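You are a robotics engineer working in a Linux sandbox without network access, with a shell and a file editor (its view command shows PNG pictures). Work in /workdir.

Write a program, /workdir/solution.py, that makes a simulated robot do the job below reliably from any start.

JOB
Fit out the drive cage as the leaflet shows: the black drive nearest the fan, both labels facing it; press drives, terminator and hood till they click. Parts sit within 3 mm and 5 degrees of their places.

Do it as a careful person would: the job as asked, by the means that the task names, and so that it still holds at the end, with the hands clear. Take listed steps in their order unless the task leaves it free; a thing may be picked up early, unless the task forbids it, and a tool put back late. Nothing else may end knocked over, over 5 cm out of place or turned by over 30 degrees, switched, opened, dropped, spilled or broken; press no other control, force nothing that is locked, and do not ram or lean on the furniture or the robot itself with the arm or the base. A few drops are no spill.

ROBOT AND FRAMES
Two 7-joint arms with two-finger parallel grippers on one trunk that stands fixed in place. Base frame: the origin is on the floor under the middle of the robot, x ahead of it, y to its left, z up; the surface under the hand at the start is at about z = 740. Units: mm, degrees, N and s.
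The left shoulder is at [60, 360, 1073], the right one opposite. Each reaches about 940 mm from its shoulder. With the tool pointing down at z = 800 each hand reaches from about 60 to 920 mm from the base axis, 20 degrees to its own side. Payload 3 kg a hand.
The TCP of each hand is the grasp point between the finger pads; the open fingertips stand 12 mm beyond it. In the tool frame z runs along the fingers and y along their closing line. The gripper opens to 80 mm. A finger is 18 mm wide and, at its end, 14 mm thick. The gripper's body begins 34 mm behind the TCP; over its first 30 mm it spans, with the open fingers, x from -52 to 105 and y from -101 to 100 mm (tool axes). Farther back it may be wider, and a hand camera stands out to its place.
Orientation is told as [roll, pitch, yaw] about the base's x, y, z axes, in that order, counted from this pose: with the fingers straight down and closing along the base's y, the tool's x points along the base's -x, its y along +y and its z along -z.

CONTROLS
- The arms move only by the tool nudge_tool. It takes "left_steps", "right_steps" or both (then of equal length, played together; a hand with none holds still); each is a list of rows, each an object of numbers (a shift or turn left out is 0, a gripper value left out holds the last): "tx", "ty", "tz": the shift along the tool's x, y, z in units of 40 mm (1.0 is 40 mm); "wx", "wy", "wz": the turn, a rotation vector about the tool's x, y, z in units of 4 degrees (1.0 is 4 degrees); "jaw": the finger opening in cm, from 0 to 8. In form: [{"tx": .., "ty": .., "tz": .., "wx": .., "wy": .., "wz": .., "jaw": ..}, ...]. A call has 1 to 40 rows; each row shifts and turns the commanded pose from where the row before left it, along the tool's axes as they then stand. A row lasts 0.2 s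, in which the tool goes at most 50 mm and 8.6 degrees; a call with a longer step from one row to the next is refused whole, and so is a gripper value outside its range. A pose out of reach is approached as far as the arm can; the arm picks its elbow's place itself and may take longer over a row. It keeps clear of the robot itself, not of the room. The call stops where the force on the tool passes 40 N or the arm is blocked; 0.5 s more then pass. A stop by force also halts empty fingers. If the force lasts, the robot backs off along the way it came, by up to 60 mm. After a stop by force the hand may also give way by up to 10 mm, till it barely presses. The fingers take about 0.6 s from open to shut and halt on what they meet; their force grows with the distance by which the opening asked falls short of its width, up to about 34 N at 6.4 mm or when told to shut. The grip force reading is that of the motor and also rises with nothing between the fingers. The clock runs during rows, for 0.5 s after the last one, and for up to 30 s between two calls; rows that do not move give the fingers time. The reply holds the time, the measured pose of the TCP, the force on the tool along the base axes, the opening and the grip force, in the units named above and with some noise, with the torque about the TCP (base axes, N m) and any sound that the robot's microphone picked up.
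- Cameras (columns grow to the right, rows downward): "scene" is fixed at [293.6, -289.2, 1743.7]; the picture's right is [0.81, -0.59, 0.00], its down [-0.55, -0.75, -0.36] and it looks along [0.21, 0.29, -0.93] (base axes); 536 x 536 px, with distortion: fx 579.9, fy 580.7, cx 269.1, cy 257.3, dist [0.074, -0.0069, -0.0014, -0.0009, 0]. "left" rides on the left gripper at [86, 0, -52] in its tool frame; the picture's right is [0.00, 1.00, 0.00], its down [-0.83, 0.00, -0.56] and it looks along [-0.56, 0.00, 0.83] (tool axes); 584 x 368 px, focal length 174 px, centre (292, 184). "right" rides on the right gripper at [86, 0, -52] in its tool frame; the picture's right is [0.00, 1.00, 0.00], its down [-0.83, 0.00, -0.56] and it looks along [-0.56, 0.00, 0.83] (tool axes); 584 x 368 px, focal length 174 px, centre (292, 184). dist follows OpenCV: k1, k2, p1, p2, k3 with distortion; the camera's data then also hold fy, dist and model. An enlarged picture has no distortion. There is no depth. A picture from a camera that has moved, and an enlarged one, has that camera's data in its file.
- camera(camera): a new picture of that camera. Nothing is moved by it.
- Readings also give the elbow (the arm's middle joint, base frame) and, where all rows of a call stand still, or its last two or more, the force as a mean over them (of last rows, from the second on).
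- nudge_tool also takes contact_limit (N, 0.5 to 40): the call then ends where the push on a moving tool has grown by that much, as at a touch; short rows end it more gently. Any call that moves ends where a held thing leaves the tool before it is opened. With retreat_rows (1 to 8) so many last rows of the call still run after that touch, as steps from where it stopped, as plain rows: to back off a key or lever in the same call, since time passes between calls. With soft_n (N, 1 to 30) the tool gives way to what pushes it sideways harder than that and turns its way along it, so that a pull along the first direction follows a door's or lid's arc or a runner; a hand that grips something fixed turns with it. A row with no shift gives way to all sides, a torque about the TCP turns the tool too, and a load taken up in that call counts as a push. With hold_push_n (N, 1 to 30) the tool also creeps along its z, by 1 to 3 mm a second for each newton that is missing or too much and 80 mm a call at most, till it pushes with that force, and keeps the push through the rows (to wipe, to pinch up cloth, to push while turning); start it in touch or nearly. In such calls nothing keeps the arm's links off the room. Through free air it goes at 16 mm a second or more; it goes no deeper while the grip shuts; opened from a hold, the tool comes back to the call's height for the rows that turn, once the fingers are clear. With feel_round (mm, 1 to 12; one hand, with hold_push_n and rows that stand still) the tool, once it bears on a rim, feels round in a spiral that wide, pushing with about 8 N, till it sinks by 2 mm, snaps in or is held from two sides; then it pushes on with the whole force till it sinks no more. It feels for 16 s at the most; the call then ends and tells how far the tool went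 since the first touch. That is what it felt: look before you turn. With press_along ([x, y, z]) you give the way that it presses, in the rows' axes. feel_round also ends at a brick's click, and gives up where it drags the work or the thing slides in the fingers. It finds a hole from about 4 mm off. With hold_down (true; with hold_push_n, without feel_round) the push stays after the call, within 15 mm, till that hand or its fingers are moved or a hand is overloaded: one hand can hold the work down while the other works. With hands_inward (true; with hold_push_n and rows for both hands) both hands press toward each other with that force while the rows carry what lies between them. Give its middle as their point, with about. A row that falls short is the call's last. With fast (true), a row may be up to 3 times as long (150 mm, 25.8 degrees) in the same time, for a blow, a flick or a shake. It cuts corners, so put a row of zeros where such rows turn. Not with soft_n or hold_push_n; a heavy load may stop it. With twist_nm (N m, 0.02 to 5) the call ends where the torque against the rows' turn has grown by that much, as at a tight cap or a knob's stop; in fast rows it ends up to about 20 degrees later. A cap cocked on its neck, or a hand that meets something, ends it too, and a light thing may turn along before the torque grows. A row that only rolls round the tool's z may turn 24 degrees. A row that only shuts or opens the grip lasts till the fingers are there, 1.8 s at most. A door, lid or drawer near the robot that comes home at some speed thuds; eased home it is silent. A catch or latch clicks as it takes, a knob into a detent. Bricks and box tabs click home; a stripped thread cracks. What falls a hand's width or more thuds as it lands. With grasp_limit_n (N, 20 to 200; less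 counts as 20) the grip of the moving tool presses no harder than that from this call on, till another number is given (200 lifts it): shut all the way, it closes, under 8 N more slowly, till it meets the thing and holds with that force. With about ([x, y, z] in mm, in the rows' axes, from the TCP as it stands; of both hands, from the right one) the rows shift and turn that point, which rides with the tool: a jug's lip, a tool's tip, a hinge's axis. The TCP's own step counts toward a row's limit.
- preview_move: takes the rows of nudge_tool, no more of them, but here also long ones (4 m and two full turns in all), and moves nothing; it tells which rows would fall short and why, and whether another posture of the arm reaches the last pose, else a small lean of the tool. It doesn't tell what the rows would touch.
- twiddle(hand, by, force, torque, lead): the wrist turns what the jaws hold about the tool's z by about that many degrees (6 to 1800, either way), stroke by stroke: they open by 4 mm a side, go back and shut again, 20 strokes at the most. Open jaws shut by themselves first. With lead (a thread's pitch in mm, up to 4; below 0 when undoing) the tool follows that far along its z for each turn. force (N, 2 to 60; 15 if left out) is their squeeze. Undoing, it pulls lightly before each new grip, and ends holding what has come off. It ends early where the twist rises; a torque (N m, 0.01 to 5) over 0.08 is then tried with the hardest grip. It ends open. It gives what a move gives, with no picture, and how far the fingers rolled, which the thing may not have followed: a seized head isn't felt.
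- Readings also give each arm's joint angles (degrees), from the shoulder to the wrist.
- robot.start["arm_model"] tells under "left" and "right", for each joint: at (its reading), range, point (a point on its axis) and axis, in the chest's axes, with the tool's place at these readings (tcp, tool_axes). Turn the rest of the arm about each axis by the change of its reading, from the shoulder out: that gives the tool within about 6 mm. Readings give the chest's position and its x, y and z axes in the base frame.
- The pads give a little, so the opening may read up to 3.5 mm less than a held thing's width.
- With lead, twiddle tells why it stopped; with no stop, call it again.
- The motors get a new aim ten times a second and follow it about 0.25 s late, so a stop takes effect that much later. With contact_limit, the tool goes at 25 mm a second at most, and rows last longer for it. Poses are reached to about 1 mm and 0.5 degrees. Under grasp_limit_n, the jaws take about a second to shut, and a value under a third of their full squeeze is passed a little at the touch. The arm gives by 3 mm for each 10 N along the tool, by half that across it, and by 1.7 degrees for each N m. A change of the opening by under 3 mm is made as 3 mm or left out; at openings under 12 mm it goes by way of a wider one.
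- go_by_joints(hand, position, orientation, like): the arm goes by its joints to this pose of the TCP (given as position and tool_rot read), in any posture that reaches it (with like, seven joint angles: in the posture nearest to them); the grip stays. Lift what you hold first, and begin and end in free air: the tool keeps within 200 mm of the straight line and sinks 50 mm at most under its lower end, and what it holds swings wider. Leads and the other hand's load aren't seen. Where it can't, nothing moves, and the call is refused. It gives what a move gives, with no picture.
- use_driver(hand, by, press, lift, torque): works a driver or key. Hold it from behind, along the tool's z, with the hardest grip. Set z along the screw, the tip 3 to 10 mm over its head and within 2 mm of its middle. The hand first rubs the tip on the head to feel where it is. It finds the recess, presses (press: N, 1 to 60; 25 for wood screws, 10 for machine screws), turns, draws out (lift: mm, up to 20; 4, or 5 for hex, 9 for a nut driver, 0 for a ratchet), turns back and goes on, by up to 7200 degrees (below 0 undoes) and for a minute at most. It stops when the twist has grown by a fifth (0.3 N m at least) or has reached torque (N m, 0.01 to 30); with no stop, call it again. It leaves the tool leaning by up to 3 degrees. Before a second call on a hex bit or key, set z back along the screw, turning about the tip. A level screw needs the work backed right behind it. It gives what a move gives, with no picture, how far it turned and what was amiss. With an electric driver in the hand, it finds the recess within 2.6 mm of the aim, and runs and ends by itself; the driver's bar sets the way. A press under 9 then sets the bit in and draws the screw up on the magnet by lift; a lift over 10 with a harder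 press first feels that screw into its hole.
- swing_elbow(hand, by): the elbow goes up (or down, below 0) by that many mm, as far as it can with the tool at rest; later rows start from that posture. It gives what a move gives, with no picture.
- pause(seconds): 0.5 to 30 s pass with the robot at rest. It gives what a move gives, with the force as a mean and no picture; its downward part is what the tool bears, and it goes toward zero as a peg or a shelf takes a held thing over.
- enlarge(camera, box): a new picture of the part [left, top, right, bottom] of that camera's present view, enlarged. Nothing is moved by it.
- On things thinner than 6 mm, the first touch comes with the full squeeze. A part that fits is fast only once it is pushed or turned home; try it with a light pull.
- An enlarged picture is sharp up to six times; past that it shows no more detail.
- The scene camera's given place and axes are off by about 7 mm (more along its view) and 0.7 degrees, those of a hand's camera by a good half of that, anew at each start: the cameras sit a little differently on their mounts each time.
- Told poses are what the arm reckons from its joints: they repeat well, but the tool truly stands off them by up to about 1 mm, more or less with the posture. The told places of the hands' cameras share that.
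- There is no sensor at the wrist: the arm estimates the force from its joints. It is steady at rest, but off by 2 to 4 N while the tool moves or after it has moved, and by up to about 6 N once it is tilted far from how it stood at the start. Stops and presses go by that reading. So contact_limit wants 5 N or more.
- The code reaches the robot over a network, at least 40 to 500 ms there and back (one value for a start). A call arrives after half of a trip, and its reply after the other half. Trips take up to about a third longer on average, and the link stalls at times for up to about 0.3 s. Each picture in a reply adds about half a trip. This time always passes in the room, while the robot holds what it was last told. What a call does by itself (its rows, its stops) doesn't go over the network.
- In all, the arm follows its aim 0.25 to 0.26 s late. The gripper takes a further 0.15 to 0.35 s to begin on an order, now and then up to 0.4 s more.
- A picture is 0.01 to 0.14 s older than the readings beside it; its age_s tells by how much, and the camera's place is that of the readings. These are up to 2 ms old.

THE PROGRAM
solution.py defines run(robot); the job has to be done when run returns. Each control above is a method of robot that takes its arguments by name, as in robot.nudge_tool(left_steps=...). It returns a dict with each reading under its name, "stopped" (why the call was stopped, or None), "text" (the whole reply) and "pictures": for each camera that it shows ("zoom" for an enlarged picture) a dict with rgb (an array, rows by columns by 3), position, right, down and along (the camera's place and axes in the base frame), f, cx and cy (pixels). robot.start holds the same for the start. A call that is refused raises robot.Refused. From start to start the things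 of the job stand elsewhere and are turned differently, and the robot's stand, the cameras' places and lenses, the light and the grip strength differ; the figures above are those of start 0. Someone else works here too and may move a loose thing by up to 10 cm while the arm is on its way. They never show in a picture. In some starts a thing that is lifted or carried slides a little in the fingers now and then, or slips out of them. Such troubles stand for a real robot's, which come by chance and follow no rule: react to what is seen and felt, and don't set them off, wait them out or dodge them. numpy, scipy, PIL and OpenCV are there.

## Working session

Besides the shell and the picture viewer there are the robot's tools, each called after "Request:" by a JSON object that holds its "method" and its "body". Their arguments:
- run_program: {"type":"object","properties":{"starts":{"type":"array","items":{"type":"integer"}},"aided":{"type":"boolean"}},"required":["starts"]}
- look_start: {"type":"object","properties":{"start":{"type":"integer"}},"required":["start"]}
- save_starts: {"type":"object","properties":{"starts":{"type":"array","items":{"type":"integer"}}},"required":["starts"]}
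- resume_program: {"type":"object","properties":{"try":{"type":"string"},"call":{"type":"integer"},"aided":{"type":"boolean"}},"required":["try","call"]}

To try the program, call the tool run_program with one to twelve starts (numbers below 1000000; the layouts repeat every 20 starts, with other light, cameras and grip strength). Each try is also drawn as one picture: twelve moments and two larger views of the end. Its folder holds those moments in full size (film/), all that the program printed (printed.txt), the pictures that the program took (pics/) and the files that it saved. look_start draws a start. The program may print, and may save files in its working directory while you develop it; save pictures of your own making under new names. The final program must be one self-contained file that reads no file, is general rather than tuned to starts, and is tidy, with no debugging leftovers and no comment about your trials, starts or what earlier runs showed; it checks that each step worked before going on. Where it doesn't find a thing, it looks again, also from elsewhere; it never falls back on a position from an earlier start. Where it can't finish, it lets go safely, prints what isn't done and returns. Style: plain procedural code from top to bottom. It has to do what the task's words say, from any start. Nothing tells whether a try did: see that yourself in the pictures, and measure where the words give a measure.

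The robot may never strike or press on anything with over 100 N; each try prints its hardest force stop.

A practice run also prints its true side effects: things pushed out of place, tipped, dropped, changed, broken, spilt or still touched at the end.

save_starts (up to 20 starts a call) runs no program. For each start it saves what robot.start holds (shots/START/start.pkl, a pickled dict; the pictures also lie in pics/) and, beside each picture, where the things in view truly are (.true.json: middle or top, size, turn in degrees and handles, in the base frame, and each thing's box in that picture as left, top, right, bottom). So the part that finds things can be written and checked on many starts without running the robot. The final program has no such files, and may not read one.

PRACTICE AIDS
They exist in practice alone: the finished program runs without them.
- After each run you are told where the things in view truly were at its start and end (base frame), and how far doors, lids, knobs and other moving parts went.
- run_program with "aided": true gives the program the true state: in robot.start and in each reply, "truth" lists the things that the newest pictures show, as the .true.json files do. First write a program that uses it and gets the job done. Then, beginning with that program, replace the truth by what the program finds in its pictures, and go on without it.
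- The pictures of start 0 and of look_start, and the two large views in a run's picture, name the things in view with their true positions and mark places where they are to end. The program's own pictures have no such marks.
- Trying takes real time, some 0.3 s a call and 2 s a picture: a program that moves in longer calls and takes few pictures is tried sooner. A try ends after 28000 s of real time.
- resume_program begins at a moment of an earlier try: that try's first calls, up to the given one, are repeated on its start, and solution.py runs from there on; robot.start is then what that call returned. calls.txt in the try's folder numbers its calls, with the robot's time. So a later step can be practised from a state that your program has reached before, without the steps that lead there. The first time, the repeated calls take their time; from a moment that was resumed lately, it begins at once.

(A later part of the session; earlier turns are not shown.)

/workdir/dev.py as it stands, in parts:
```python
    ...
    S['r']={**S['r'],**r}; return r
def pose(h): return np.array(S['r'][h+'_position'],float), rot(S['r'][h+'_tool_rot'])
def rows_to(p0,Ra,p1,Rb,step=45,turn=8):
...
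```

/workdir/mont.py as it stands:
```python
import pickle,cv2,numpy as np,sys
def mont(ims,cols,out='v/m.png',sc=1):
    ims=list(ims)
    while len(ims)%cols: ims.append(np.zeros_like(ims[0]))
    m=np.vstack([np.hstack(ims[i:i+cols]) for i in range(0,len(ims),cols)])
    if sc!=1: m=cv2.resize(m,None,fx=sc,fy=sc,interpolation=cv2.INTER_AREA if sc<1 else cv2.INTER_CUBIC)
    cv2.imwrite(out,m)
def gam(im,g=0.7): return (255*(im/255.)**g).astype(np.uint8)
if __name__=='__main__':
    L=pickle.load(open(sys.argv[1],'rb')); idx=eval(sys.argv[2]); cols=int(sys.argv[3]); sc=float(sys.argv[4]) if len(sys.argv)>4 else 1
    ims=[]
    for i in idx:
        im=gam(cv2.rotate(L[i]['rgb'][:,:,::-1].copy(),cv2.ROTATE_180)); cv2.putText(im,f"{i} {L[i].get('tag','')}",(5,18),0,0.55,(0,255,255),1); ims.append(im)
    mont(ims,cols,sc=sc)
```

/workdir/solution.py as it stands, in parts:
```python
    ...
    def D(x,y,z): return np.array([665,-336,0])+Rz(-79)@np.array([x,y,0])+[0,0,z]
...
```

View /workdir/v/m1.png

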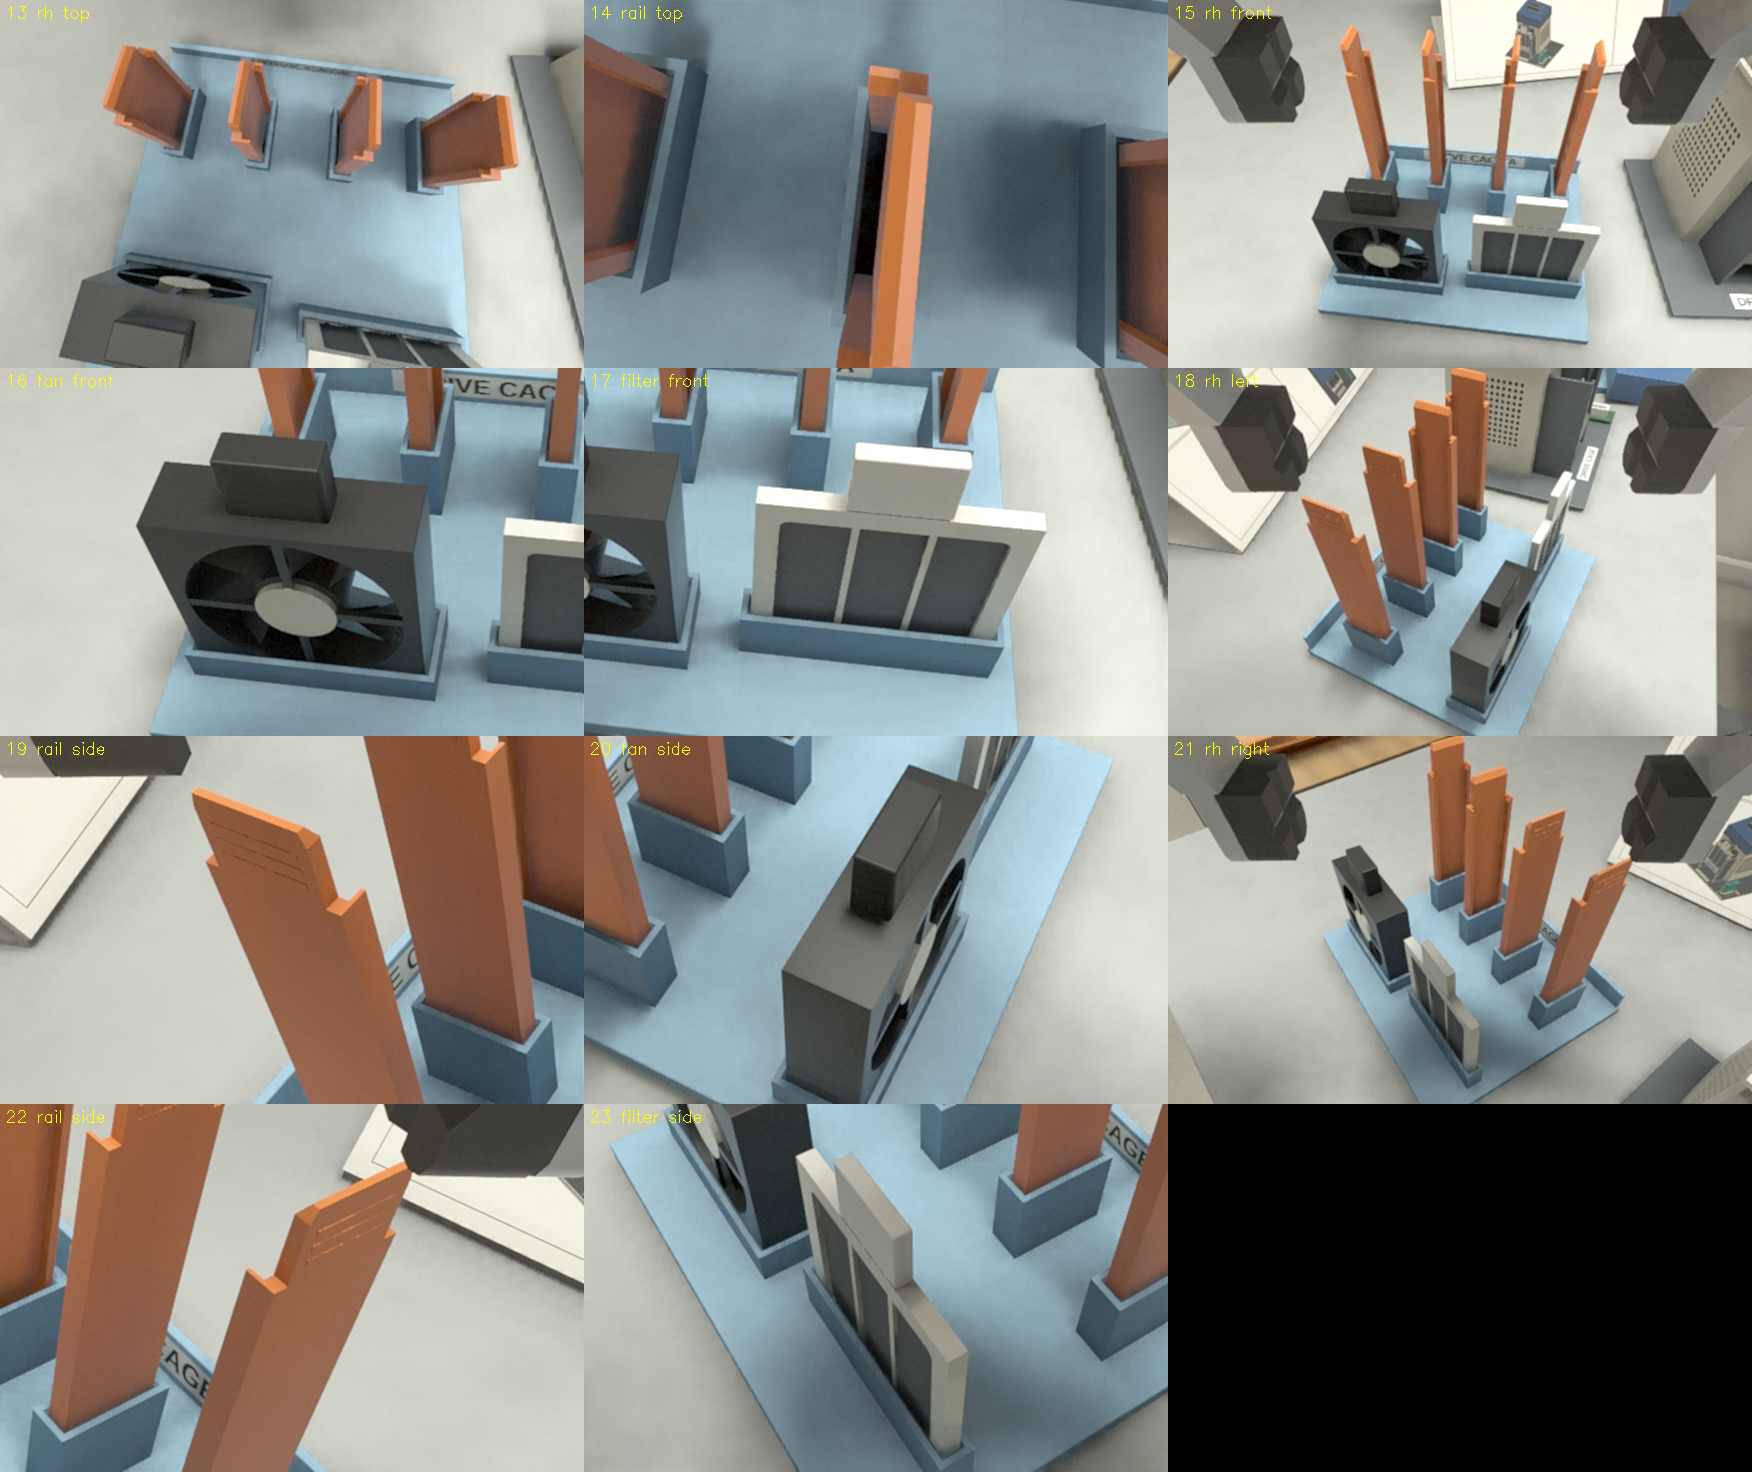

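View /workdir/v/m.png

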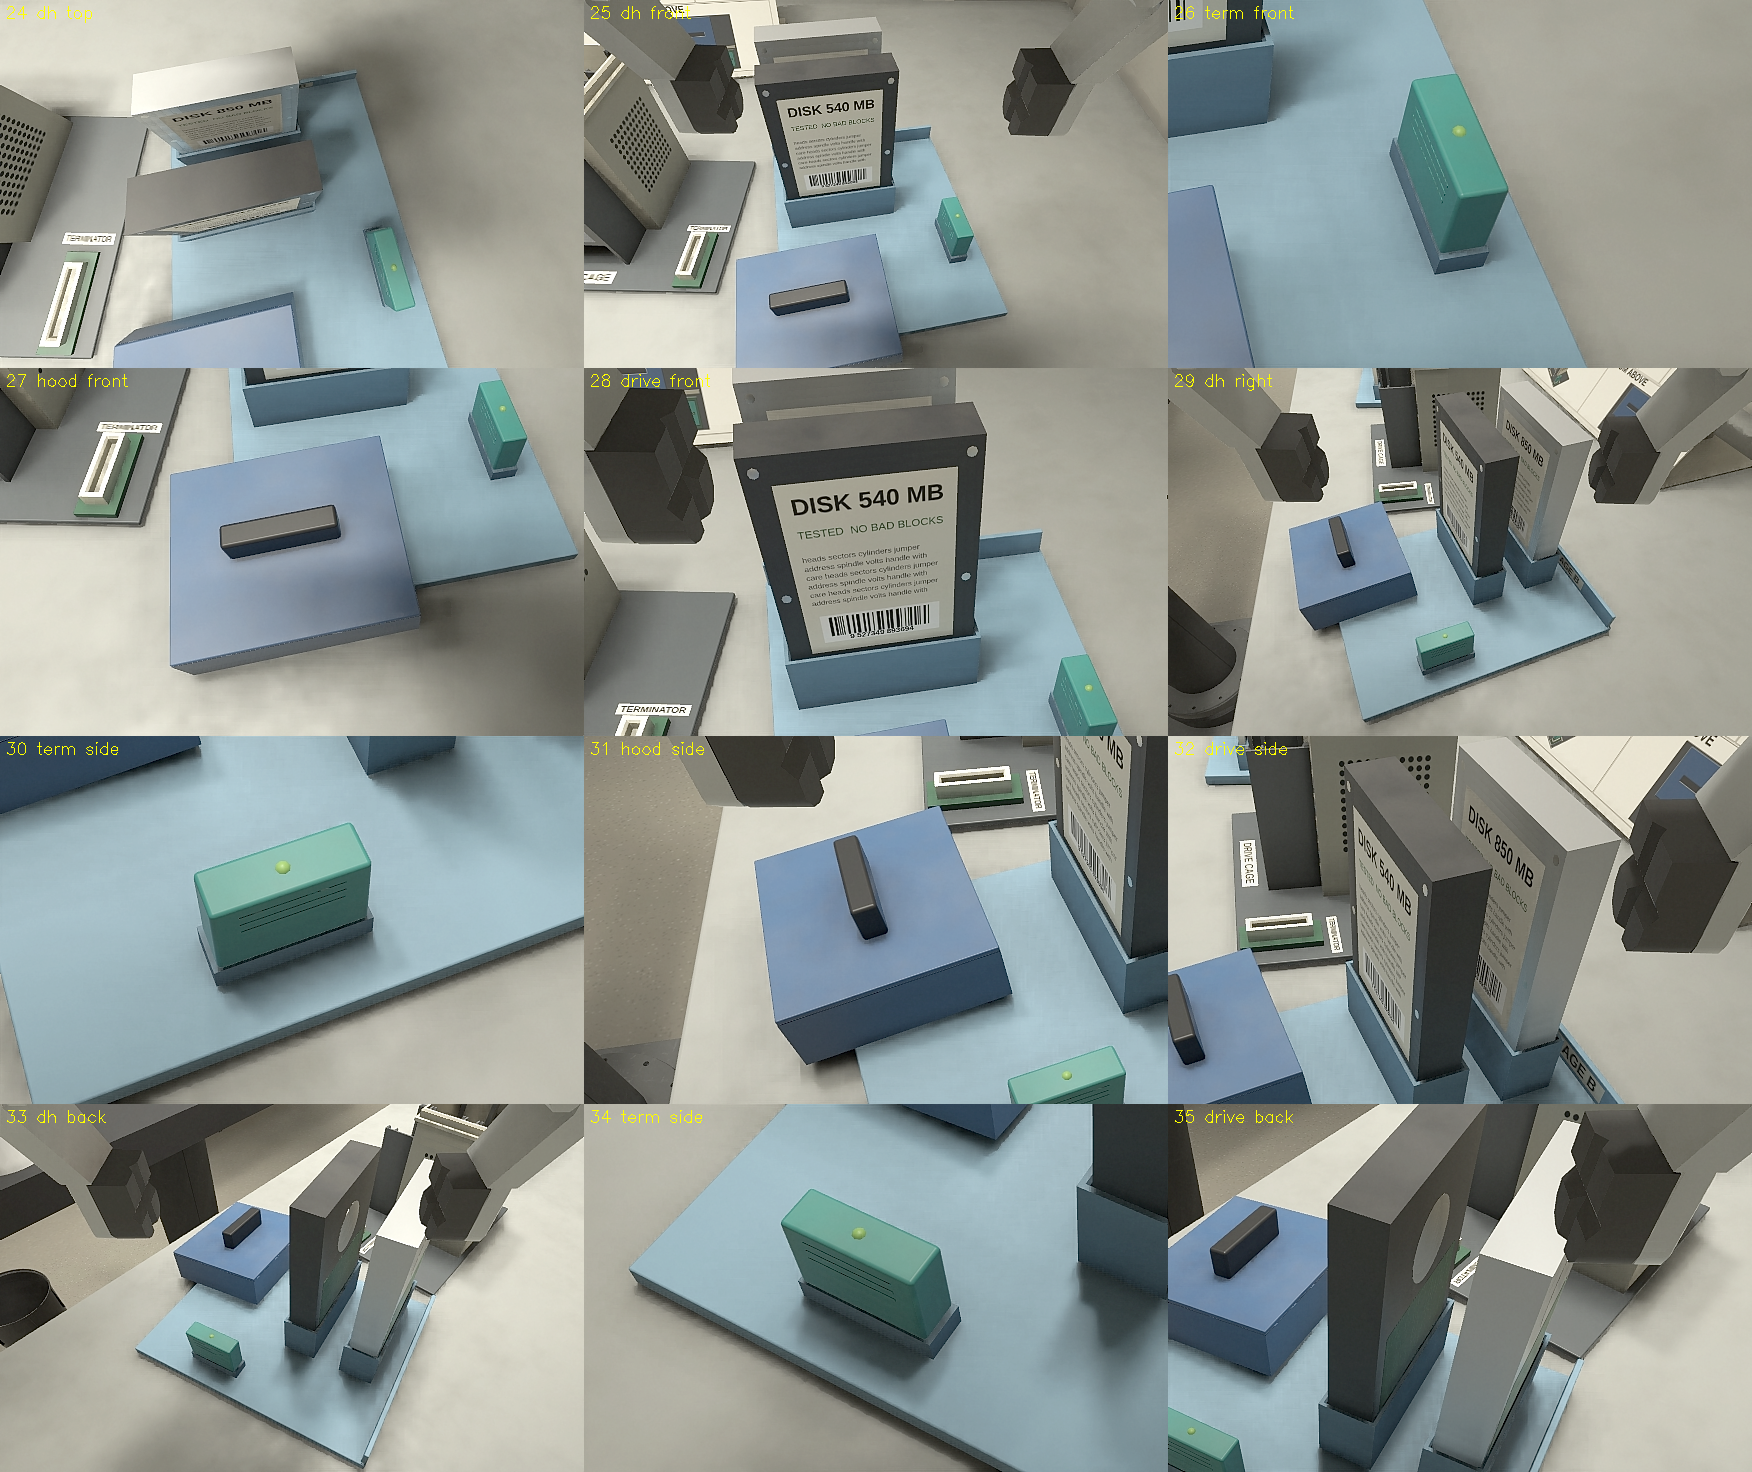

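```bash
cd /workdir; cat > t.py <<'E'
import json,glob,collections
sz=collections.defaultdict(set)
for s in range(20):
    for c in ['scene','left','right']:
        for t in json.load(open(f'shots/{s}/pics/000_{c}.true.json'))['things']:
            sz[t['name']].add((tuple(t['size']),t['tilt'],tuple(t['foot_top_z']),tuple(k for k in t if k not in('name','centre','size','yaw','tilt','foot_top_z','box'))))
for k,v in sz.items(): print(k,v)
E
python3 t.py
cat > geo.py <<'E'
# development fitter: dimensions + poses + camera mounts from many views
import numpy as np, cv2, pickle
from scipy.spatial.transform import Rotation as Rot
def rv(w): return Rot.from_rotvec(w,degrees=True).as_matrix()
def Rz(a): return rv([0,0,a])
def sym(w,d,z0,z1,m,x=0,y=0): return [x-w/2,x+w/2,y-d/2,y+d/2,z0,z1,m]
def ring(w,d,t,z0,z1,m,x=0,y=0,ty=None):
    ty=t if ty is None else ty
    return [[x-w/2,x-w/2+t,y-d/2,y+d/2,z0,z1,m],[x+w/2-t,x+w/2,y-d/2,y+d/2,z0,z1,m],[x-w/2,x+w/2,y-d/2,y-d/2+ty,z0,z1,m],[x-w/2,x+w/2,y+d/2-ty,y+d/2,z0,z1,m]]
def samples(B,step):
    """(box, axis, side a, side b, t) of points on true edges"""
    out=[]
    for i,b in enumerate(B):
        for ax in range(3):
            L=b[2*ax+1]-b[2*ax]
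            if L<1.5: continue
            n=max(1,int(L/step))
            for a in (0,1):
                for c in (0,1):
                    for t in (np.arange(n)+.5)/n: out.append((i,ax,a,c,t))
    out=np.array(out); P,D=place(B,out)
    ax=out[:,1].astype(int); E=np.eye(3); u,v=E[(ax+1)%3],E[(ax+2)%3]
    occ=[]
    for a,c in ((1,1),(1,-1),(-1,-1),(-1,1)):
        Q=P+0.02*(a*u+c*v)
        ins=((Q[:,None]>B[None,:,0:6:2])&(Q[:,None]<B[None,:,1:6:2])).all(2)
        occ.append((ins*(B[:,6]+1)).max(1))
    occ=np.array(occ).T; n=(occ>0).sum(1)
    two=(n==2)&(occ.max(1)!=np.where(occ>0,occ,999).min(1))
    keep=(n==1)|(n==3)|two
    _,first=np.unique(np.round(P*2),axis=0,return_index=True); f=np.zeros(len(P),bool); f[first]=True
    return out[keep&f],n[keep&f]
def place(B,s):
    i=s[:,0].astype(int);ax=s[:,1].astype(int);k=np.arange(len(s))
    P=np.zeros((len(s),3));D=np.eye(3)[ax]
    P[k,ax]=B[i,2*ax]+s[:,4]*(B[i,2*ax+1]-B[i,2*ax])
    a1=(ax+1)%3;a2=(ax+2)%3
    P[k,a1]=B[i,2*a1+s[:,2].astype(int)];P[k,a2]=B[i,2*a2+s[:,3].astype(int)]
    return P,D
def blocked(B,c,P,eps=0.05):
    d=P-c; L=np.linalg.norm(d,axis=1); d=np.where(abs(d)<1e-9,1e-9,d)
    t0=(B[None,:,0:6:2]+eps-c)/d[:,None];t1=(B[None,:,1:6:2]-eps-c)/d[:,None]
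    lo=np.minimum(t0,t1).max(2);hi=np.maximum(t0,t1).min(2)
    return ((lo<hi)&(lo<1-0.02/L[:,None])&(hi>0)).any(1)
def cam(v,cal,dv=None):
    R=np.array([v['right'],v['down'],v['along']]).T; C=np.array(v['position'],float)
    C=C+R@cal[:3]; R=R@rv(cal[3:6])
    if dv is not None: C=C+dv[:3]; R=R@rv(dv[3:])
    return C,R,v['f']*(1+(cal[6]/100 if len(cal)>6 else 0))
def proj(v,c,P):
    q=(P-c[0])@c[1]; z=np.maximum(q[:,2],1e-3)
    return np.stack([v['cx']+c[2]*q[:,0]/z,v['cy']+c[2]*q[:,1]/z],1)-OFF,q[:,2]
OFF=0.5
def search(v,p,t,rng):
    if 'lg' not in v: v['lg']=cv2.GaussianBlur(v['rgb'].astype(np.float32),(0,0),0.7)
    n=np.stack([-t[:,1],t[:,0]],1); s=np.arange(-rng-2,rng+2.01,0.5); prof=0
    for a in (-3,-1.5,0,1.5,3):
        xy=(p[:,None]+a*t[:,None]+s[None,:,None]*n[:,None]).astype(np.float32)
        prof=prof+cv2.remap(v['lg'],xy[...,0],xy[...,1],cv2.INTER_LINEAR,borderMode=cv2.BORDER_REPLICATE)/5
    g=np.linalg.norm(prof[:,2:]-prof[:,:-2],axis=2); s=s[1:-1]
    pk=(g[:,1:-1]>=g[:,2:])&(g[:,1:-1]>g[:,:-2])
    sc=np.where(pk,np.minimum(g[:,1:-1],25)**.7*np.exp(-.5*(s[1:-1]/(rng*.7))**2),0)
    j=sc.argmax(1)+1;k=np.arange(len(p))
    a,b,c=g[k,j-1],g[k,j],g[k,j+1]
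    off=s[j]+0.5*np.clip(.5*(a-c)/np.minimum(a-2*b+c,-1e-6),-1,1)
    return p+off[:,None]*n,n,np.where(sc.max(1)>0,b,0)
class Fit:
    def __init__(s,views,models,dims,objs):
        s.views=views;s.models=models;s.x={};s.sig={};s.x0={};s.objs=objs
        for k,v in dims.items(): s.add(k,v,3)
        for k,(m,p,sg) in objs.items():
            for i in range(6): s.add(f'{k}.{i}',p[i],sg[i])
        for v in views:
            for i in range(7): s.add(f"{v['cal']}.{i}",0,[4,4,4,.5,.5,.5,1e-4][i])
        s.dv=np.zeros((len(views),6))
    def add(s,k,v,sg): s.x[k]=float(v);s.x0[k]=float(v);s.sig[k]=sg
    def boxes(s,m): return np.array(s.models[m](type('D',(),s.x)),float)
    def pose(s,k):
        p=[s.x[f'{k}.{i}'] for i in range(6)]
        return np.array(p[:3]),Rz(p[5])@rv([p[3],p[4],0])
    def cam(s,i):
        v=s.views[i];return cam(v,np.array([s.x[f"{v['cal']}.{j}"] for j in range(7)]),s.dv[i])
    def vis(s,i,smp):
        v=s.views[i];c=s.cam(i);out={}
        ks=[k for k in s.objs if 'objs' not in v or k in v['objs']]
        for k in ks:
            m=s.objs[k][0];o,R=s.pose(k);P,D=place(s.B[m],smp[m][0]);W=P@R.T+o
            p,z=proj(v,c,W);H,Wd=v['rgb'].shape[:2]
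            ok=(z>20)&(p[:,0]>4)&(p[:,0]<Wd-5)&(p[:,1]>4)&(p[:,1]<H-5)
            u=(p[:,0]-v['cx'])/v['f'];w=(p[:,1]-v['cy'])/v['f']
            if not v.get('nomask'): ok&=~((w>0.26)&(abs(u)>0.33))&(w<0.8)
            for k2 in ks:
                if not ok.any(): break
                o2,R2=s.pose(k2);ok[ok]=~blocked(s.B[s.objs[k2][0]],(c[0]-o2)@R2,(W[ok]-o2)@R2)
            if ok.any():
                t=proj(v,c,W[ok]+D[ok]@R.T)[0]-p[ok];L=np.linalg.norm(t,axis=1);g=L>0.15*c[2]/z[ok]
                if g.any(): out[k]=(smp[m][0][ok][g],p[ok][g],(t/np.maximum(L,1e-9)[:,None])[g],z[ok][g],smp[m][1][ok][g])
        return out
    def prep(s,step):
        s.B={m:s.boxes(m) for m in {o[0] for o in s.objs.values()}}
        return {m:samples(B,step) for m,B in s.B.items()}
    def step(s,rngmm,free,step=4,dv=False):
        smp=s.prep(step);M=[]
        for i,v in enumerate(s.views):
            for k,(sm,p,t,z,nq) in s.vis(i,smp).items():
                rng=max(2.0,rngmm*v['f']/np.median(z));q,n,g=search(v,p,t,rng);ok=g>2
                if ok.any(): M.append((i,k,sm[ok],q[ok],n[ok],np.minimum(g[ok],12)/12*np.where(nq[ok]==3,.4,1),rng))
        def res(sel=None):
            Bs={m:s.boxes(m) for m in s.B};cs={};ps={};out=[]
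            for i,k,sm,q,n,w,rng in M:
                if sel is not None and not sel(i,k): out.append(None);continue
                if i not in cs: cs[i]=s.cam(i)
                if k not in ps: ps[k]=s.pose(k)
                o,R=ps[k];out.append(((proj(s.views[i],cs[i],place(Bs[s.objs[k][0]],sm)[0]@R.T+o)[0]-q)*n).sum(1))
            return out
        keys=[k for k in s.x if free(k) and s.sig[k]>1e-3];r0=res();J=[]
        def col(sel):
            return np.concatenate([(a-b)/1e-3 if a is not None else 0*b for a,b in zip(res(sel),r0)]).astype(np.float32)
        for k in keys:
            s.x[k]+=1e-3;h=k.split('.')[0]
            if h in s.objs: sel=lambda i,kk:kk==h
            elif '.' in k: sel=lambda i,kk:s.views[i]['cal']==h
            else:
                ch={m for m in s.B if not np.array_equal(s.boxes(m),s.B[m])};sel=lambda i,kk:s.objs[kk][0] in ch
            J.append(col(sel));s.x[k]-=1e-3
        pr=[(s.x[k]-s.x0[k]) for k in keys];sg=[s.sig[k] for k in keys]
        if dv:
            for i in range(len(s.views)):
                for j in range(6):
                    s.dv[i,j]+=1e-3;J.append(col(lambda ii,kk:ii==i));s.dv[i,j]-=1e-3;pr.append(s.dv[i,j]);sg.append(.1 if j<3 else .015)
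        J=np.array(J).T;r=np.concatenate(r0);w0=np.concatenate([m[5] for m in M]);sc=np.concatenate([np.full(len(m[5]),m[6]) for m in M]);pr=np.array(pr);L=1/np.array(sg)**2
        d=np.zeros(J.shape[1])
        for it in range(8):
            e=r+J@d.astype(np.float32);w=(w0/(1+(e/np.maximum(.4,sc*(.5 if it<3 else .2)))**2)**2/4).astype(np.float32)
            A=(J.T@(J*w[:,None])).astype(float)+np.diag(L);d=-np.linalg.solve(A,J.T@(w*r)+L*pr)
        for k,a in zip(keys,d): s.x[k]+=a
        if dv: s.dv+=d[len(keys):].reshape(-1,6)
        s.sd=dict(zip(keys,np.sqrt(np.diag(np.linalg.inv(A)))))
        print(f'rng {rngmm} n {len(r)} med {np.median(abs(r+J@d)):.2f}',flush=True)
    def draw(s,i,sc=1,g=0.7):
        v=s.views[i];im=(255*(v['rgb'][:,:,::-1]/255.)**g).astype(np.uint8);im=cv2.resize(im,None,fx=sc,fy=sc,interpolation=cv2.INTER_CUBIC)
        for k,(sm,p,t,z,nq) in s.vis(i,s.prep(1.5)).items():
            q=np.round((p+.5)*sc-.5).astype(int);im[q[:,1],q[:,0]]=(255,0,255) if 'rail' not in k or 'h' in k else (255,255,0)
        im=cv2.rotate(im,cv2.ROTATE_180);cv2.putText(im,str(i),(5,18),0,0.55,(0,255,255),1);return im
    def ray(s,i,uv):
        """uv in the picture turned by 180 degrees"""
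        v=s.views[i];C,R,f=s.cam(i);H,W=v['rgb'].shape[:2];u,w=W-1-uv[0]+OFF,H-1-uv[1]+OFF
        d=R@[(u-v['cx'])/f,(w-v['cy'])/f,1];return C,d/np.linalg.norm(d)
    def tri(s,k,*obs):
        A=0;b=0
        for i,u,w in obs:
            C,d=s.ray(i,(u,w));M=np.eye(3)-np.outer(d,d);A=A+M;b=b+M@C
        o,R=s.pose(k);return np.round((np.linalg.solve(A,b)-o)@R,1)
    def hit(s,k,i,u,w,ax,val):
        C,d=s.ray(i,(u,w));o,R=s.pose(k);C=(C-o)@R;d=d@R;return np.round(C+d*(val-C[ax])/d[ax],1)
E
cat > fit1.py <<'E'
from geo import *
from mont import mont
V=pickle.load(open('runs/004_start1/views.pkl','rb'))
for v in V: v['cal']=v['hand']
models=dict(
 cage=lambda d:[sym(d.cw,d.cd,0,d.ct,0)]+ring(118,101,3,4,145,1,-30,35),
 rh=lambda d:[sym(210,180,0,10,0)],
 dh=lambda d:[sym(200,250,0,10,0)],
 drive=lambda d:[sym(101.6,26,-147,0,0)],
 fan=lambda d:[sym(80,25,0,80,0)],
 filt=lambda d:[sym(80,6,0,80,0)],
)
dims=dict(cw=220,cd=178,ct=4)
s1=[1,1,.3,1e-4,1e-4,1]
objs=dict(cage=('cage',[674,-81,740,0,0,-91],s1),rh=('rh',[667,194,740,0,0,-97],s1),dh=('dh',[665,-336,740,0,0,-79],s1),
 silver=('drive',[742,-290,905,0,0,-79],s1),black=('drive',[683,-302,905,0,0,-79],s1),fan=('fan',[623,251,750,0,0,-97],s1),filt=('filt',[611,148,750,0,0,-97],s1))
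F=Fit(V,models,dims,objs)
mont([F.draw(i) for i in (0,5,8,15,18,25)],3)
E
python3 fit1.py
```

```text
drive cage {((220.0, 178.0, 145.0), 0, (740.0, 885.0), ())}
guide rail {((8.0, 33.0, 146.0), 0, (750.0, 896.0), ())}
fan cassette {((80.0, 25.0, 102.0), 0, (750.0, 852.0), ())}
dust filter {((80.0, 6.0, 102.0), 0, (750.0, 852.0), ())}
silver disk drive {((102.0, 26.0, 154.0), 0, (751.0, 905.0), ())}
black disk drive {((102.0, 26.0, 154.0), 0, (751.0, 905.0), ())}
terminator {((16.0, 48.0, 39.0), 0, (752.0, 791.0), ())}
cage hood {((124.0, 107.0, 54.0), 0, (750.0, 804.0), ()), ((124.0, 107.0, 54.0), 6, (740.0, 808.0), ()), ((124.0, 107.0, 54.0), 9, (740.0, 812.0), ()), ((124.0, 107.0, 54.0), 6, (740.0, 810.0), ()), ((124.0, 107.0, 54.0), 6, (740.0, 809.0), ()), ((124.0, 107.0, 54.0), 7, (740.0, 814.0), ())}
rail holder {((210.0, 180.0, 44.0), 0, (740.0, 784.0), ())}
drive holder {((200.0, 250.0, 50.0), 0, (740.0, 790.0), ())}
drive cage leaflet {((420.0, 193.0, 265.0), 0, (740.0, 1005.0), ())}
```

View /workdir/v/m.png

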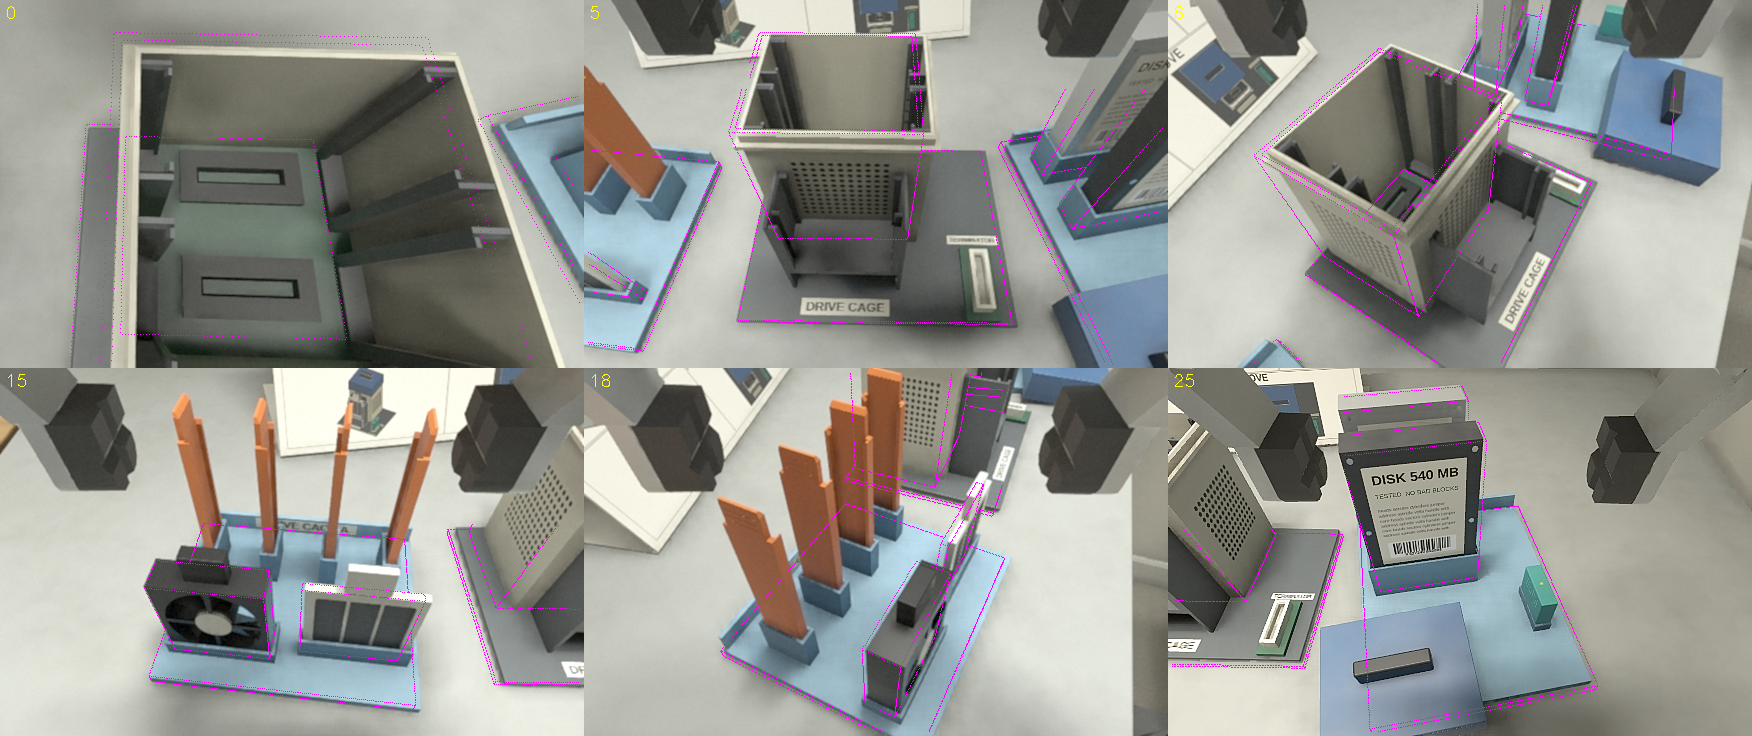

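```bash
cd /workdir; cat > fit1.py <<'E'
from geo import *
from mont import mont
V=pickle.load(open('runs/004_start1/views.pkl','rb'))
for v in V: v['cal']=v['hand']
models=dict(
 cage=lambda d:[sym(220,178,0,d.ct,0)]+ring(d.bw,d.bd,2,4,145,1,d.bx,d.by)+[sym(90,42,3,100,2,d.bx,-38)],
 rh=lambda d:[sym(210,180,0,10,0)],
 dh=lambda d:[sym(200,250,0,10,0)],
 drive=lambda d:[sym(101.6,26,-147,0,0)],
 fan=lambda d:[sym(80,25,0,80,0)],
 filt=lambda d:[sym(80,6,0,80,0)],
)
dims=dict(ct=3,bw=118,bd=101,bx=-27,by=33)
s1=[1,1,.3,1e-4,1e-4,1]
objs=dict(cage=('cage',[674,-81,740,0,0,-91],s1),rh=('rh',[667,194,740,0,0,-97],s1),dh=('dh',[665,-336,740,0,0,-79],s1),
 silver=('drive',[742,-290,905,0,0,-79],s1),black=('drive',[683,-302,905,0,0,-79],s1),fan=('fan',[623,251,750,0,0,-97],s1),filt=('filt',[611,148,750,0,0,-97],s1))
F=Fit(V,models,dims,objs)
for r in (6,5,4,3,2,2,1.5,1): F.step(r,lambda k:True)
print({k:round(v,2) for k,v in F.x.items()})
pickle.dump(F.x,open('x1.pkl','wb'))
def T(n,k,*o): print(n,F.tri(k,*o))
T('base FR','cage',(5,433,325),(7,413,335),(8,429,181),(9,517,95),(11,449,280))
T('rim BR','cage',(0,456,53),(5,346,35),(8,223,45),(10,223,60),(11,293,74))
T('rim BL','cage',(0,136,45),(5,183,35),(8,99,143),(11,148,125))
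T('flange FR','cage',(6,515,47),(10,488,175),(8,352,101))
T('flange FL','cage',(3,31,86),(6,92,44),(9,137,242))
T('rib BR-back lip','cage',(2,307,150),(0,458,170),(10,321,106))
T('rib3','cage',(2,336,264),(0,473,228),(10,358,123))
T('bracket FR top','cage',(3,523,329),(6,447,216),(9,431,79),(4,42,310))
T('bracket FL top','cage',(3,112,314),(6,151,207),(9,302,283))
T('bracket BL top','cage',(3,145,92),(6,174,91),(9,175,210))
T('sock BL','cage',(4,275,97),(7,283,124))
T('sock BR','cage',(4,339,100),(7,337,124),)
T('sock FR','cage',(7,355,285),(9,494,104),)
for n,a in dict(sBL=(4,275,97,2,18),sBR=(4,339,100,2,18)).items(): print(n,F.hit('cage',*a))
E
python3 fit1.py
```

```text
rng 6 n 13735 med 1.75
rng 5 n 12884 med 1.06
rng 4 n 12757 med 0.81
rng 3 n 12537 med 0.68
rng 2 n 12234 med 0.59
rng 2 n 12232 med 0.60
rng 1.5 n 12000 med 0.55
rng 1 n 11867 med 0.54
{'ct': np.float64(8.1), 'bw': np.float64(120.98), 'bd': np.float64(98.17), 'bx': np.float64(-26.0), 'by': np.float64(34.27), 'cage.0': np.float64(672.31), 'cage.1': np.float64(-81.2), 'cage.2': np.float64(739.45), 'cage.3': 0.0, 'cage.4': 0.0, 'cage.5': np.float64(-91.05), 'rh.0': np.float64(665.34), 'rh.1': np.float64(193.65), 'rh.2': np.float64(740.2), 'rh.3': 0.0, 'rh.4': 0.0, 'rh.5': np.float64(-97.0), 'dh.0': np.float64(666.14), 'dh.1': np.float64(-337.63), 'dh.2': np.float64(739.68), 'dh.3': 0.0, 'dh.4': 0.0, 'dh.5': np.float64(-78.43), 'silver.0': np.float64(742.02), 'silver.1': np.float64(-289.07), 'silver.2': np.float64(904.97), 'silver.3': 0.0, 'silver.4': 0.0, 'silver.5': np.float64(-78.61), 'black.0': np.float64(683.11), 'black.1': np.float64(-300.9), 'black.2': np.float64(904.94), 'black.3': 0.0, 'black.4': 0.0, 'black.5': np.float64(-78.68), 'fan.0': np.float64(622.02), 'fan.1': np.float64(251.4), 'fan.2':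 np.float64(750.53), 'fan.3': 0.0, 'fan.4': 0.0, 'fan.5': np.float64(-96.88), 'filt.0': np.float64(609.66), 'filt.1': np.float64(148.01), 'filt.2': np.float64(750.23), 'filt.3': 0.0, 'filt.4': 0.0, 'filt.5': np.float64(-96.78), 'left.0': np.float64(0.05), 'left.1': np.float64(-0.62), 'left.2': np.float64(4.57), 'left.3': np.float64(-0.07), 'left.4': np.float64(0.35), 'left.5': np.float64(-0.38), 'left.6': 0.0, 'right.0': np.float64(1.21), 'right.1': np.float64(-2.32), 'right.2': np.float64(-3.23), 'right.3': np.float64(0.16), 'right.4': np.float64(-0.69), 'right.5': np.float64(-0.34), 'right.6': 0.0}
base FR [ 11.6 -92.9 110.5]
rim BR [ -0.3  36.8 187.4]
rim BL [-71.8  65.3 183.9]
flange FR [ 36.9 -21.2 138.6]
flange FL [-88.  -21.5 135.8]
rib BR-back lip [ 24.2  41.2 145.3]
rib3 [ 22.6  25.  146.4]
bracket FR top [ 18.8 -61.4 108.7]
bracket FL top [-68.1 -61.  112.7]
bracket BL top [-67.8 -19.4 113.1]
sock BL [ 76.3 -30.3  22.4]
sock BR [ 91.6 -30.6  23.6]
sock FR [ 90.4 -79.8  20.8]
sBL [ 77.3 -30.1  18. ]
sBR [ 92.3 -30.3  18. ]
```

```bash
cd /workdir; cat > crop.py <<'E'
import pickle,cv2,numpy as np,sys
from mont import *
L=pickle.load(open(sys.argv[1],'rb')); spec=eval(sys.argv[2]); w,h,sc,cols=eval(sys.argv[3])
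ims=[]
for i,x,y in spec:
    im=gam(cv2.rotate(L[i]['rgb'][:,:,::-1].copy(),cv2.ROTATE_180),0.6)[y:y+h,x:x+w]
    im=cv2.resize(im,None,fx=sc,fy=sc,interpolation=cv2.INTER_CUBIC);cv2.putText(im,f"{i} {x},{y}",(5,18),0,0.55,(0,255,255),1);ims.append(im)
mont(ims,cols)
E
python3 crop.py runs/004_start1/views.pkl '[(10,400,130),(9,60,150),(6,80,10),(1,250,130),(3,100,220),(6,380,70),(9,340,50),(2,270,130)]' '140,130,3,4'
```

```text
(no output)
```

View /workdir/v/m.png

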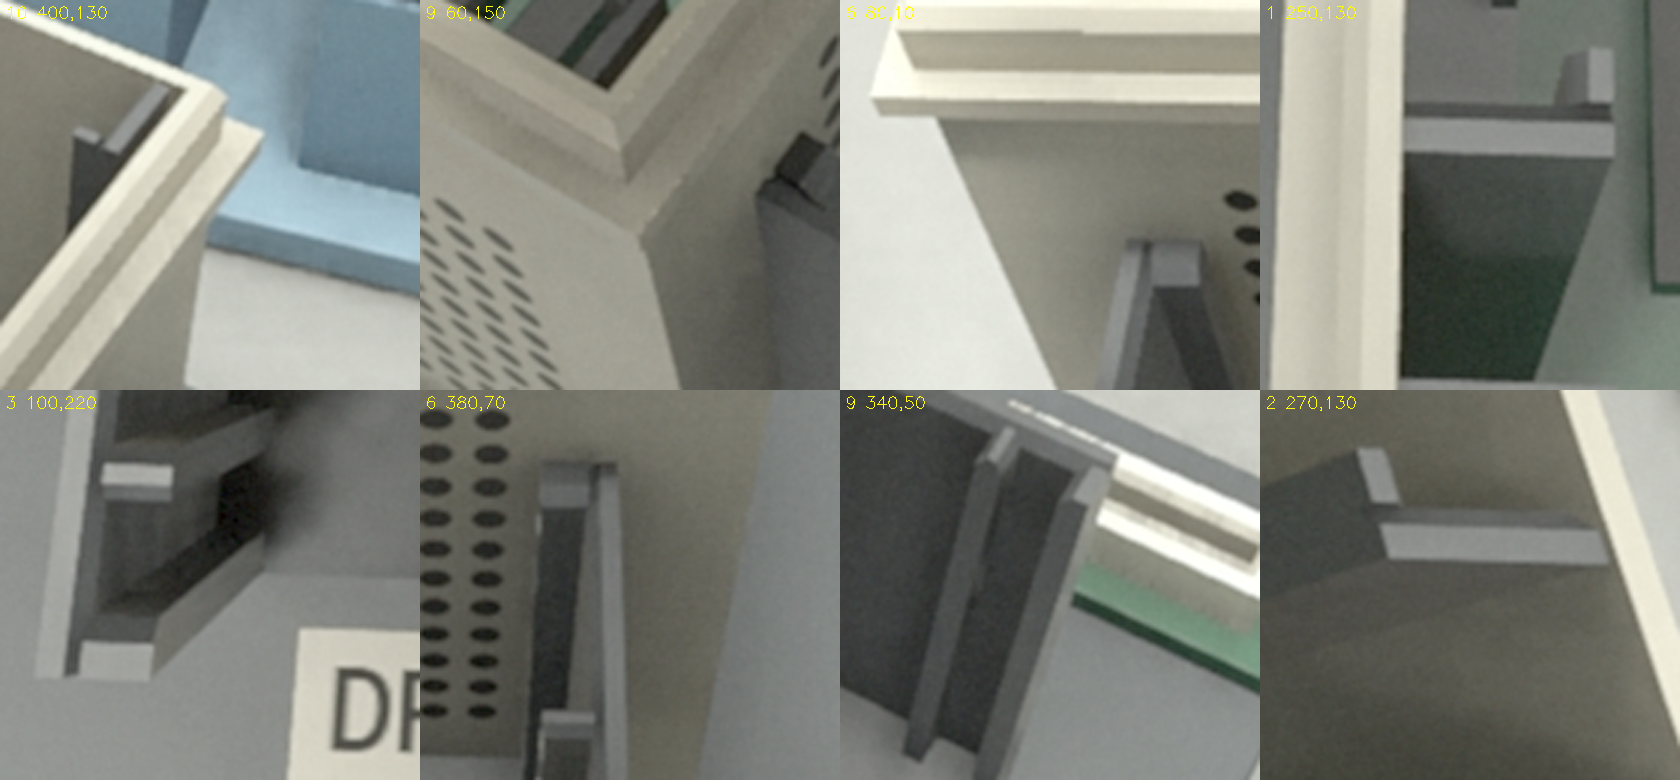

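```bash
cd /workdir; cat > t.py <<'E'
exec(open('fit1.py').read().split('for r in')[0])
F.x=pickle.load(open('x1.pkl','rb'))
def T(n,k,*o): print(n,F.tri(k,*o))
def H(n,k,i,ax,val,*pts): print(n,[list(map(float,F.hit(k,i,u,v,ax,val))) for u,v in pts])
T('rim BR','cage',(0,456,53),(5,346,35),(8,223,45),(10,223,60))
T('rim BL','cage',(0,136,45),(5,183,35),(8,99,143))
H('rib L','cage',1,2,145,(298,169),(367,170),(367,182),(367,146),(359,146),(298,257),(369,258),(369,270),(369,303))
H('rib R','cage',2,2,145,(310,174),(384,177),(386,188),(298,150),(307,150),(338,264),(411,266),(415,277))
H('rim v1','cage',1,2,145,(297,200),(287,200),(276,200))
H('rim v3','cage',3,2,145,(300,54),(300,62),(300,70),(58,47))
T('sock dr','cage',(0,180,151),(1,380,123),(8,232,175))
H('sock dr','cage',0,2,22,(180,151),(297,155),(302,204),(180,201),(197,167),(283,170),(285,184),(182,255),(314,258),(320,320),(202,277),(296,281))
T('floor blk','cage',(2,48,125),(0,324,157),(10,262,306))
T('br floor FL','cage',(6,207,296),(3,188,281),(5,207,272))
T('br floor FR','cage',(6,424,298),(3,437,288),(5,312,273))
H('br ribs','cage',3,2,110,(134,245),(157,246),(157,252),(127,303),(150,304),(150,315),(112,314),(122,314),(153,92),(174,92),(174,103),(477,257),(500,258),(486,318),(507,319),(523,329))
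H('label DC','cage',3,2,6,(200,300),(415,307),(416,361),(196,353))
H('label T','cage',4,2,6,(194,8),(372,16),(374,49),(196,43))
H('pcb','cage',7,2,9,(254,121),(339,121),(368,321),(277,322))
H('sock','cage',7,2,22,(283,124),(337,124),(355,285),(297,283),(293,138),(327,138),(343,272),(307,272))
T('rail pocket','rh',(19,373,313),(18,203,275),(15,209,176))
H('rh pockets','rh',13,2,44,(326,177),(350,179),(362,105),(406,118),(406,187),(441,193),(246,166),(268,168),(277,99),(163,152),(184,155),(204,90))
T('fan pocket FL','rh',(16,186,284),(15,164,276),(20,255,343))
T('fan pocket FR','rh',(16,437,311),(15,276,283),(23,182,163))
T('filt pocket FL','rh',(17,156,249),(15,298,277),(23,223,192))
T('filt pocket FR','rh',(17,411,281),(15,412,285))
T('rh wall','rh',(13,172,42),(18,136,268))
T('fan tab','fan',(16,210,92),(20,296,132),(15,176,189))
T('fan tab','fan',(16,320,100),(20,357,49),(15,226,191))
T('fan tab b','fan',(16,221,66),(20,268,120),(15,181,178))
T('filt tab','filt',(17,272,77),(23,253,56),(15,349,197))
T('filt tab','filt',(17,387,88),(23,316,138),(15,399,202))
T('rail shoulder','rh',(19,341,179),(18,190,174),(15,176,79))
T('rail top','rh',(19,195,53),(18,134,130),(15,183,28))
T('rail top','rh',(19,302,97),(18,171,146),(15,173,42))
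T('blk pocket FL','dh',(25,200,200),(28,202,293),(31,465,89))
T('blk pocket FR','dh',(25,312,189),(28,397,275),(31,549,226),(29,313,212))
T('term pocket','dh',(30,214,237),(26,266,262),(34,221,184)); T('term pocket','dh',(30,374,190),(34,351,238)); T('term pocket','dh',(30,197,195),(26,223,144)); T('term pocket','dh',(26,319,257),(30,214,237))
T('term top','dh',(30,353,88),(26,288,75));T('term top','dh',(30,207,166),(26,340,190))
T('dh wall','dh',(24,357,72),(25,346,127),(29,445,250))
H('drive label','black',28,1,-13,(187,118),(374,99),(364,269),(219,288))
for p in [((27,170,109),(31,357,71)),((27,380,68),(31,414,214)),((27,420,250),(31,192,282)),((27,171,298),(31,170,124)),((27,221,160),(31,271,100)),((27,335,137),(31,301,167))]:
    A=0;b=0
    for i,u,w in p:
        C,d=F.ray(i,(u,w));M=np.eye(3)-np.outer(d,d);A=A+M;b=b+M@C
    print('hood',np.round((np.linalg.solve(A,b)-[557,-288,740])@Rz(-79),1))
E
python3 t.py
```

```text
rim BR [ 36.   84.4 142.9]
rim BL [-82.   81.3 147.3]
rib L [[-80.0, 39.3, 145.0], [-69.0, 39.5, 145.0], [-69.0, 37.7, 145.0], [-68.9, 43.1, 145.0], [-70.2, 43.0, 145.0], [-79.7, 26.8, 145.0], [-68.9, 27.0, 145.0], [-68.9, 25.4, 145.0], [-69.0, 21.0, 145.0]]
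rib R [[20.8, 39.4, 145.0], [32.3, 39.3, 145.0], [32.0, 37.7, 145.0], [20.0, 42.9, 145.0], [21.4, 43.0, 145.0], [20.9, 26.9, 145.0], [31.8, 26.9, 145.0], [31.9, 25.4, 145.0]]
rim v1 [[-80.0, 34.8, 145.0], [-81.6, 34.7, 145.0], [-83.3, 34.7, 145.0]]
rim v3 [[-29.3, -14.8, 145.0], [-29.3, -16.3, 145.0], [-29.2, -17.8, 145.0], [-80.6, -14.9, 145.0]]
sock dr [-57.4  41.6 120.3]
sock dr [[-56.6, 73.9, 22.0], [7.5, 73.6, 22.0], [6.4, 49.3, 22.0], [-57.2, 49.0, 22.0], [-47.6, 65.9, 22.0], [-1.2, 65.7, 22.0], [-1.1, 58.7, 22.0], [-56.8, 24.7, 22.0], [8.6, 25.2, 22.0], [7.2, 0.2, 22.0], [-47.3, 15.7, 22.0], [-1.8, 15.3, 22.0]]
floor blk [22.4 72.9 22.4]
br floor FL [-62.3 -62.4  46.8]
br floor FR [ 13.8 -61.3  44.9]
br ribs [[-65.6, -49.9, 110.0], [-60.4, -49.9, 110.0], [-60.3, -51.0, 110.0], [-65.6, -59.9, 110.0], [-60.6, -59.9, 110.0], [-60.4, -61.7, 110.0], [-68.6, -61.8, 110.0], [-66.4, -61.7, 110.0], [-65.5, -19.5, 110.0], [-60.3, -19.4, 110.0], [-60.0, -21.8, 110.0], [11.3, -49.9, 110.0], [16.4, -49.9, 110.0], [11.9, -60.2, 110.0], [16.4, -60.3, 110.0], [19.5, -61.8, 110.0]]
label DC [[-59.9, -70.3, 6.0], [11.4, -70.2, 6.0], [10.7, -83.4, 6.0], [-59.9, -83.4, 6.0]]
label T [[61.8, -10.8, 6.0], [106.9, -11.4, 6.0], [106.1, -18.7, 6.0], [61.7, -18.6, 6.0]]
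pcb [[70.6, -23.1, 9.0], [97.8, -22.5, 9.0], [96.9, -85.1, 9.0], [70.8, -85.9, 9.0]]
sock [[76.5, -30.1, 22.0], [93.0, -29.7, 22.0], [90.8, -78.9, 22.0], [74.7, -78.6, 22.0], [79.0, -34.7, 22.0], [89.3, -34.5, 22.0], [88.0, -75.3, 22.0], [77.9, -75.5, 22.0]]
rail pocket [-78.   31.8  53.3]
rh pockets [[17.3, 17.4, 44.0], [31.5, 18.2, 44.0], [37.0, 59.8, 44.0], [65.1, 55.8, 44.0], [64.5, 18.4, 44.0], [84.7, 18.1, 44.0], [-31.0, 16.8, 44.0], [-17.6, 17.5, 44.0], [-18.0, 56.4, 44.0], [-82.7, 17.6, 44.0], [-69.6, 17.7, 44.0], [-66.5, 55.7, 44.0]]
fan pocket FL [-92.2 -63.1  28.8]
fan pocket FR [ -7.  -63.5  22.4]
filt pocket FL [ 10.  -54.5  23.1]
filt pocket FR [  21.5 -213.   290.8]
rh wall [-101.6   88.1   27.2]
fan tab [-15.1  -2.8 101. ]
fan tab [ 16.   -4.7 103.4]
fan tab b [-14.6   5.7 101.6]
filt tab [-14.1  -1.2 104.4]
filt tab [ 15.4  -0.5 103. ]
rail shoulder [-82.   20.9 138.7]
rail top [-81.6  50.2 156.6]
rail top [-81.8  26.8 156.9]
blk pocket FL [-85.6   8.4  50.9]
blk pocket FR [22.4 10.7 46.2]
term pocket [ 69.8 -64.4   7.6]
term pocket [ 76.6 -14.8  15.6]
term pocket [ 59.6 -52.7  40.4]
term pocket [ 77.1 -66.3  17.7]
term top [ 71.1 -22.3  60.9]
term top [ 74.6 -65.   54.2]
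dh wall [ 96.1 120.3  26.7]
drive label [[-39.0, -13.0, -13.3], [39.3, -13.0, -13.5], [37.0, -13.0, -115.2], [-43.9, -13.0, -114.5]]
hood [-63.9  53.7  39.3]
hood [61.5 51.8 49.6]
hood [ 59.7 -54.3  42.4]
hood [-61.9 -53.   34.9]
hood [-31.    3.5  58.9]
hood [27.   6.5 61.7]
```

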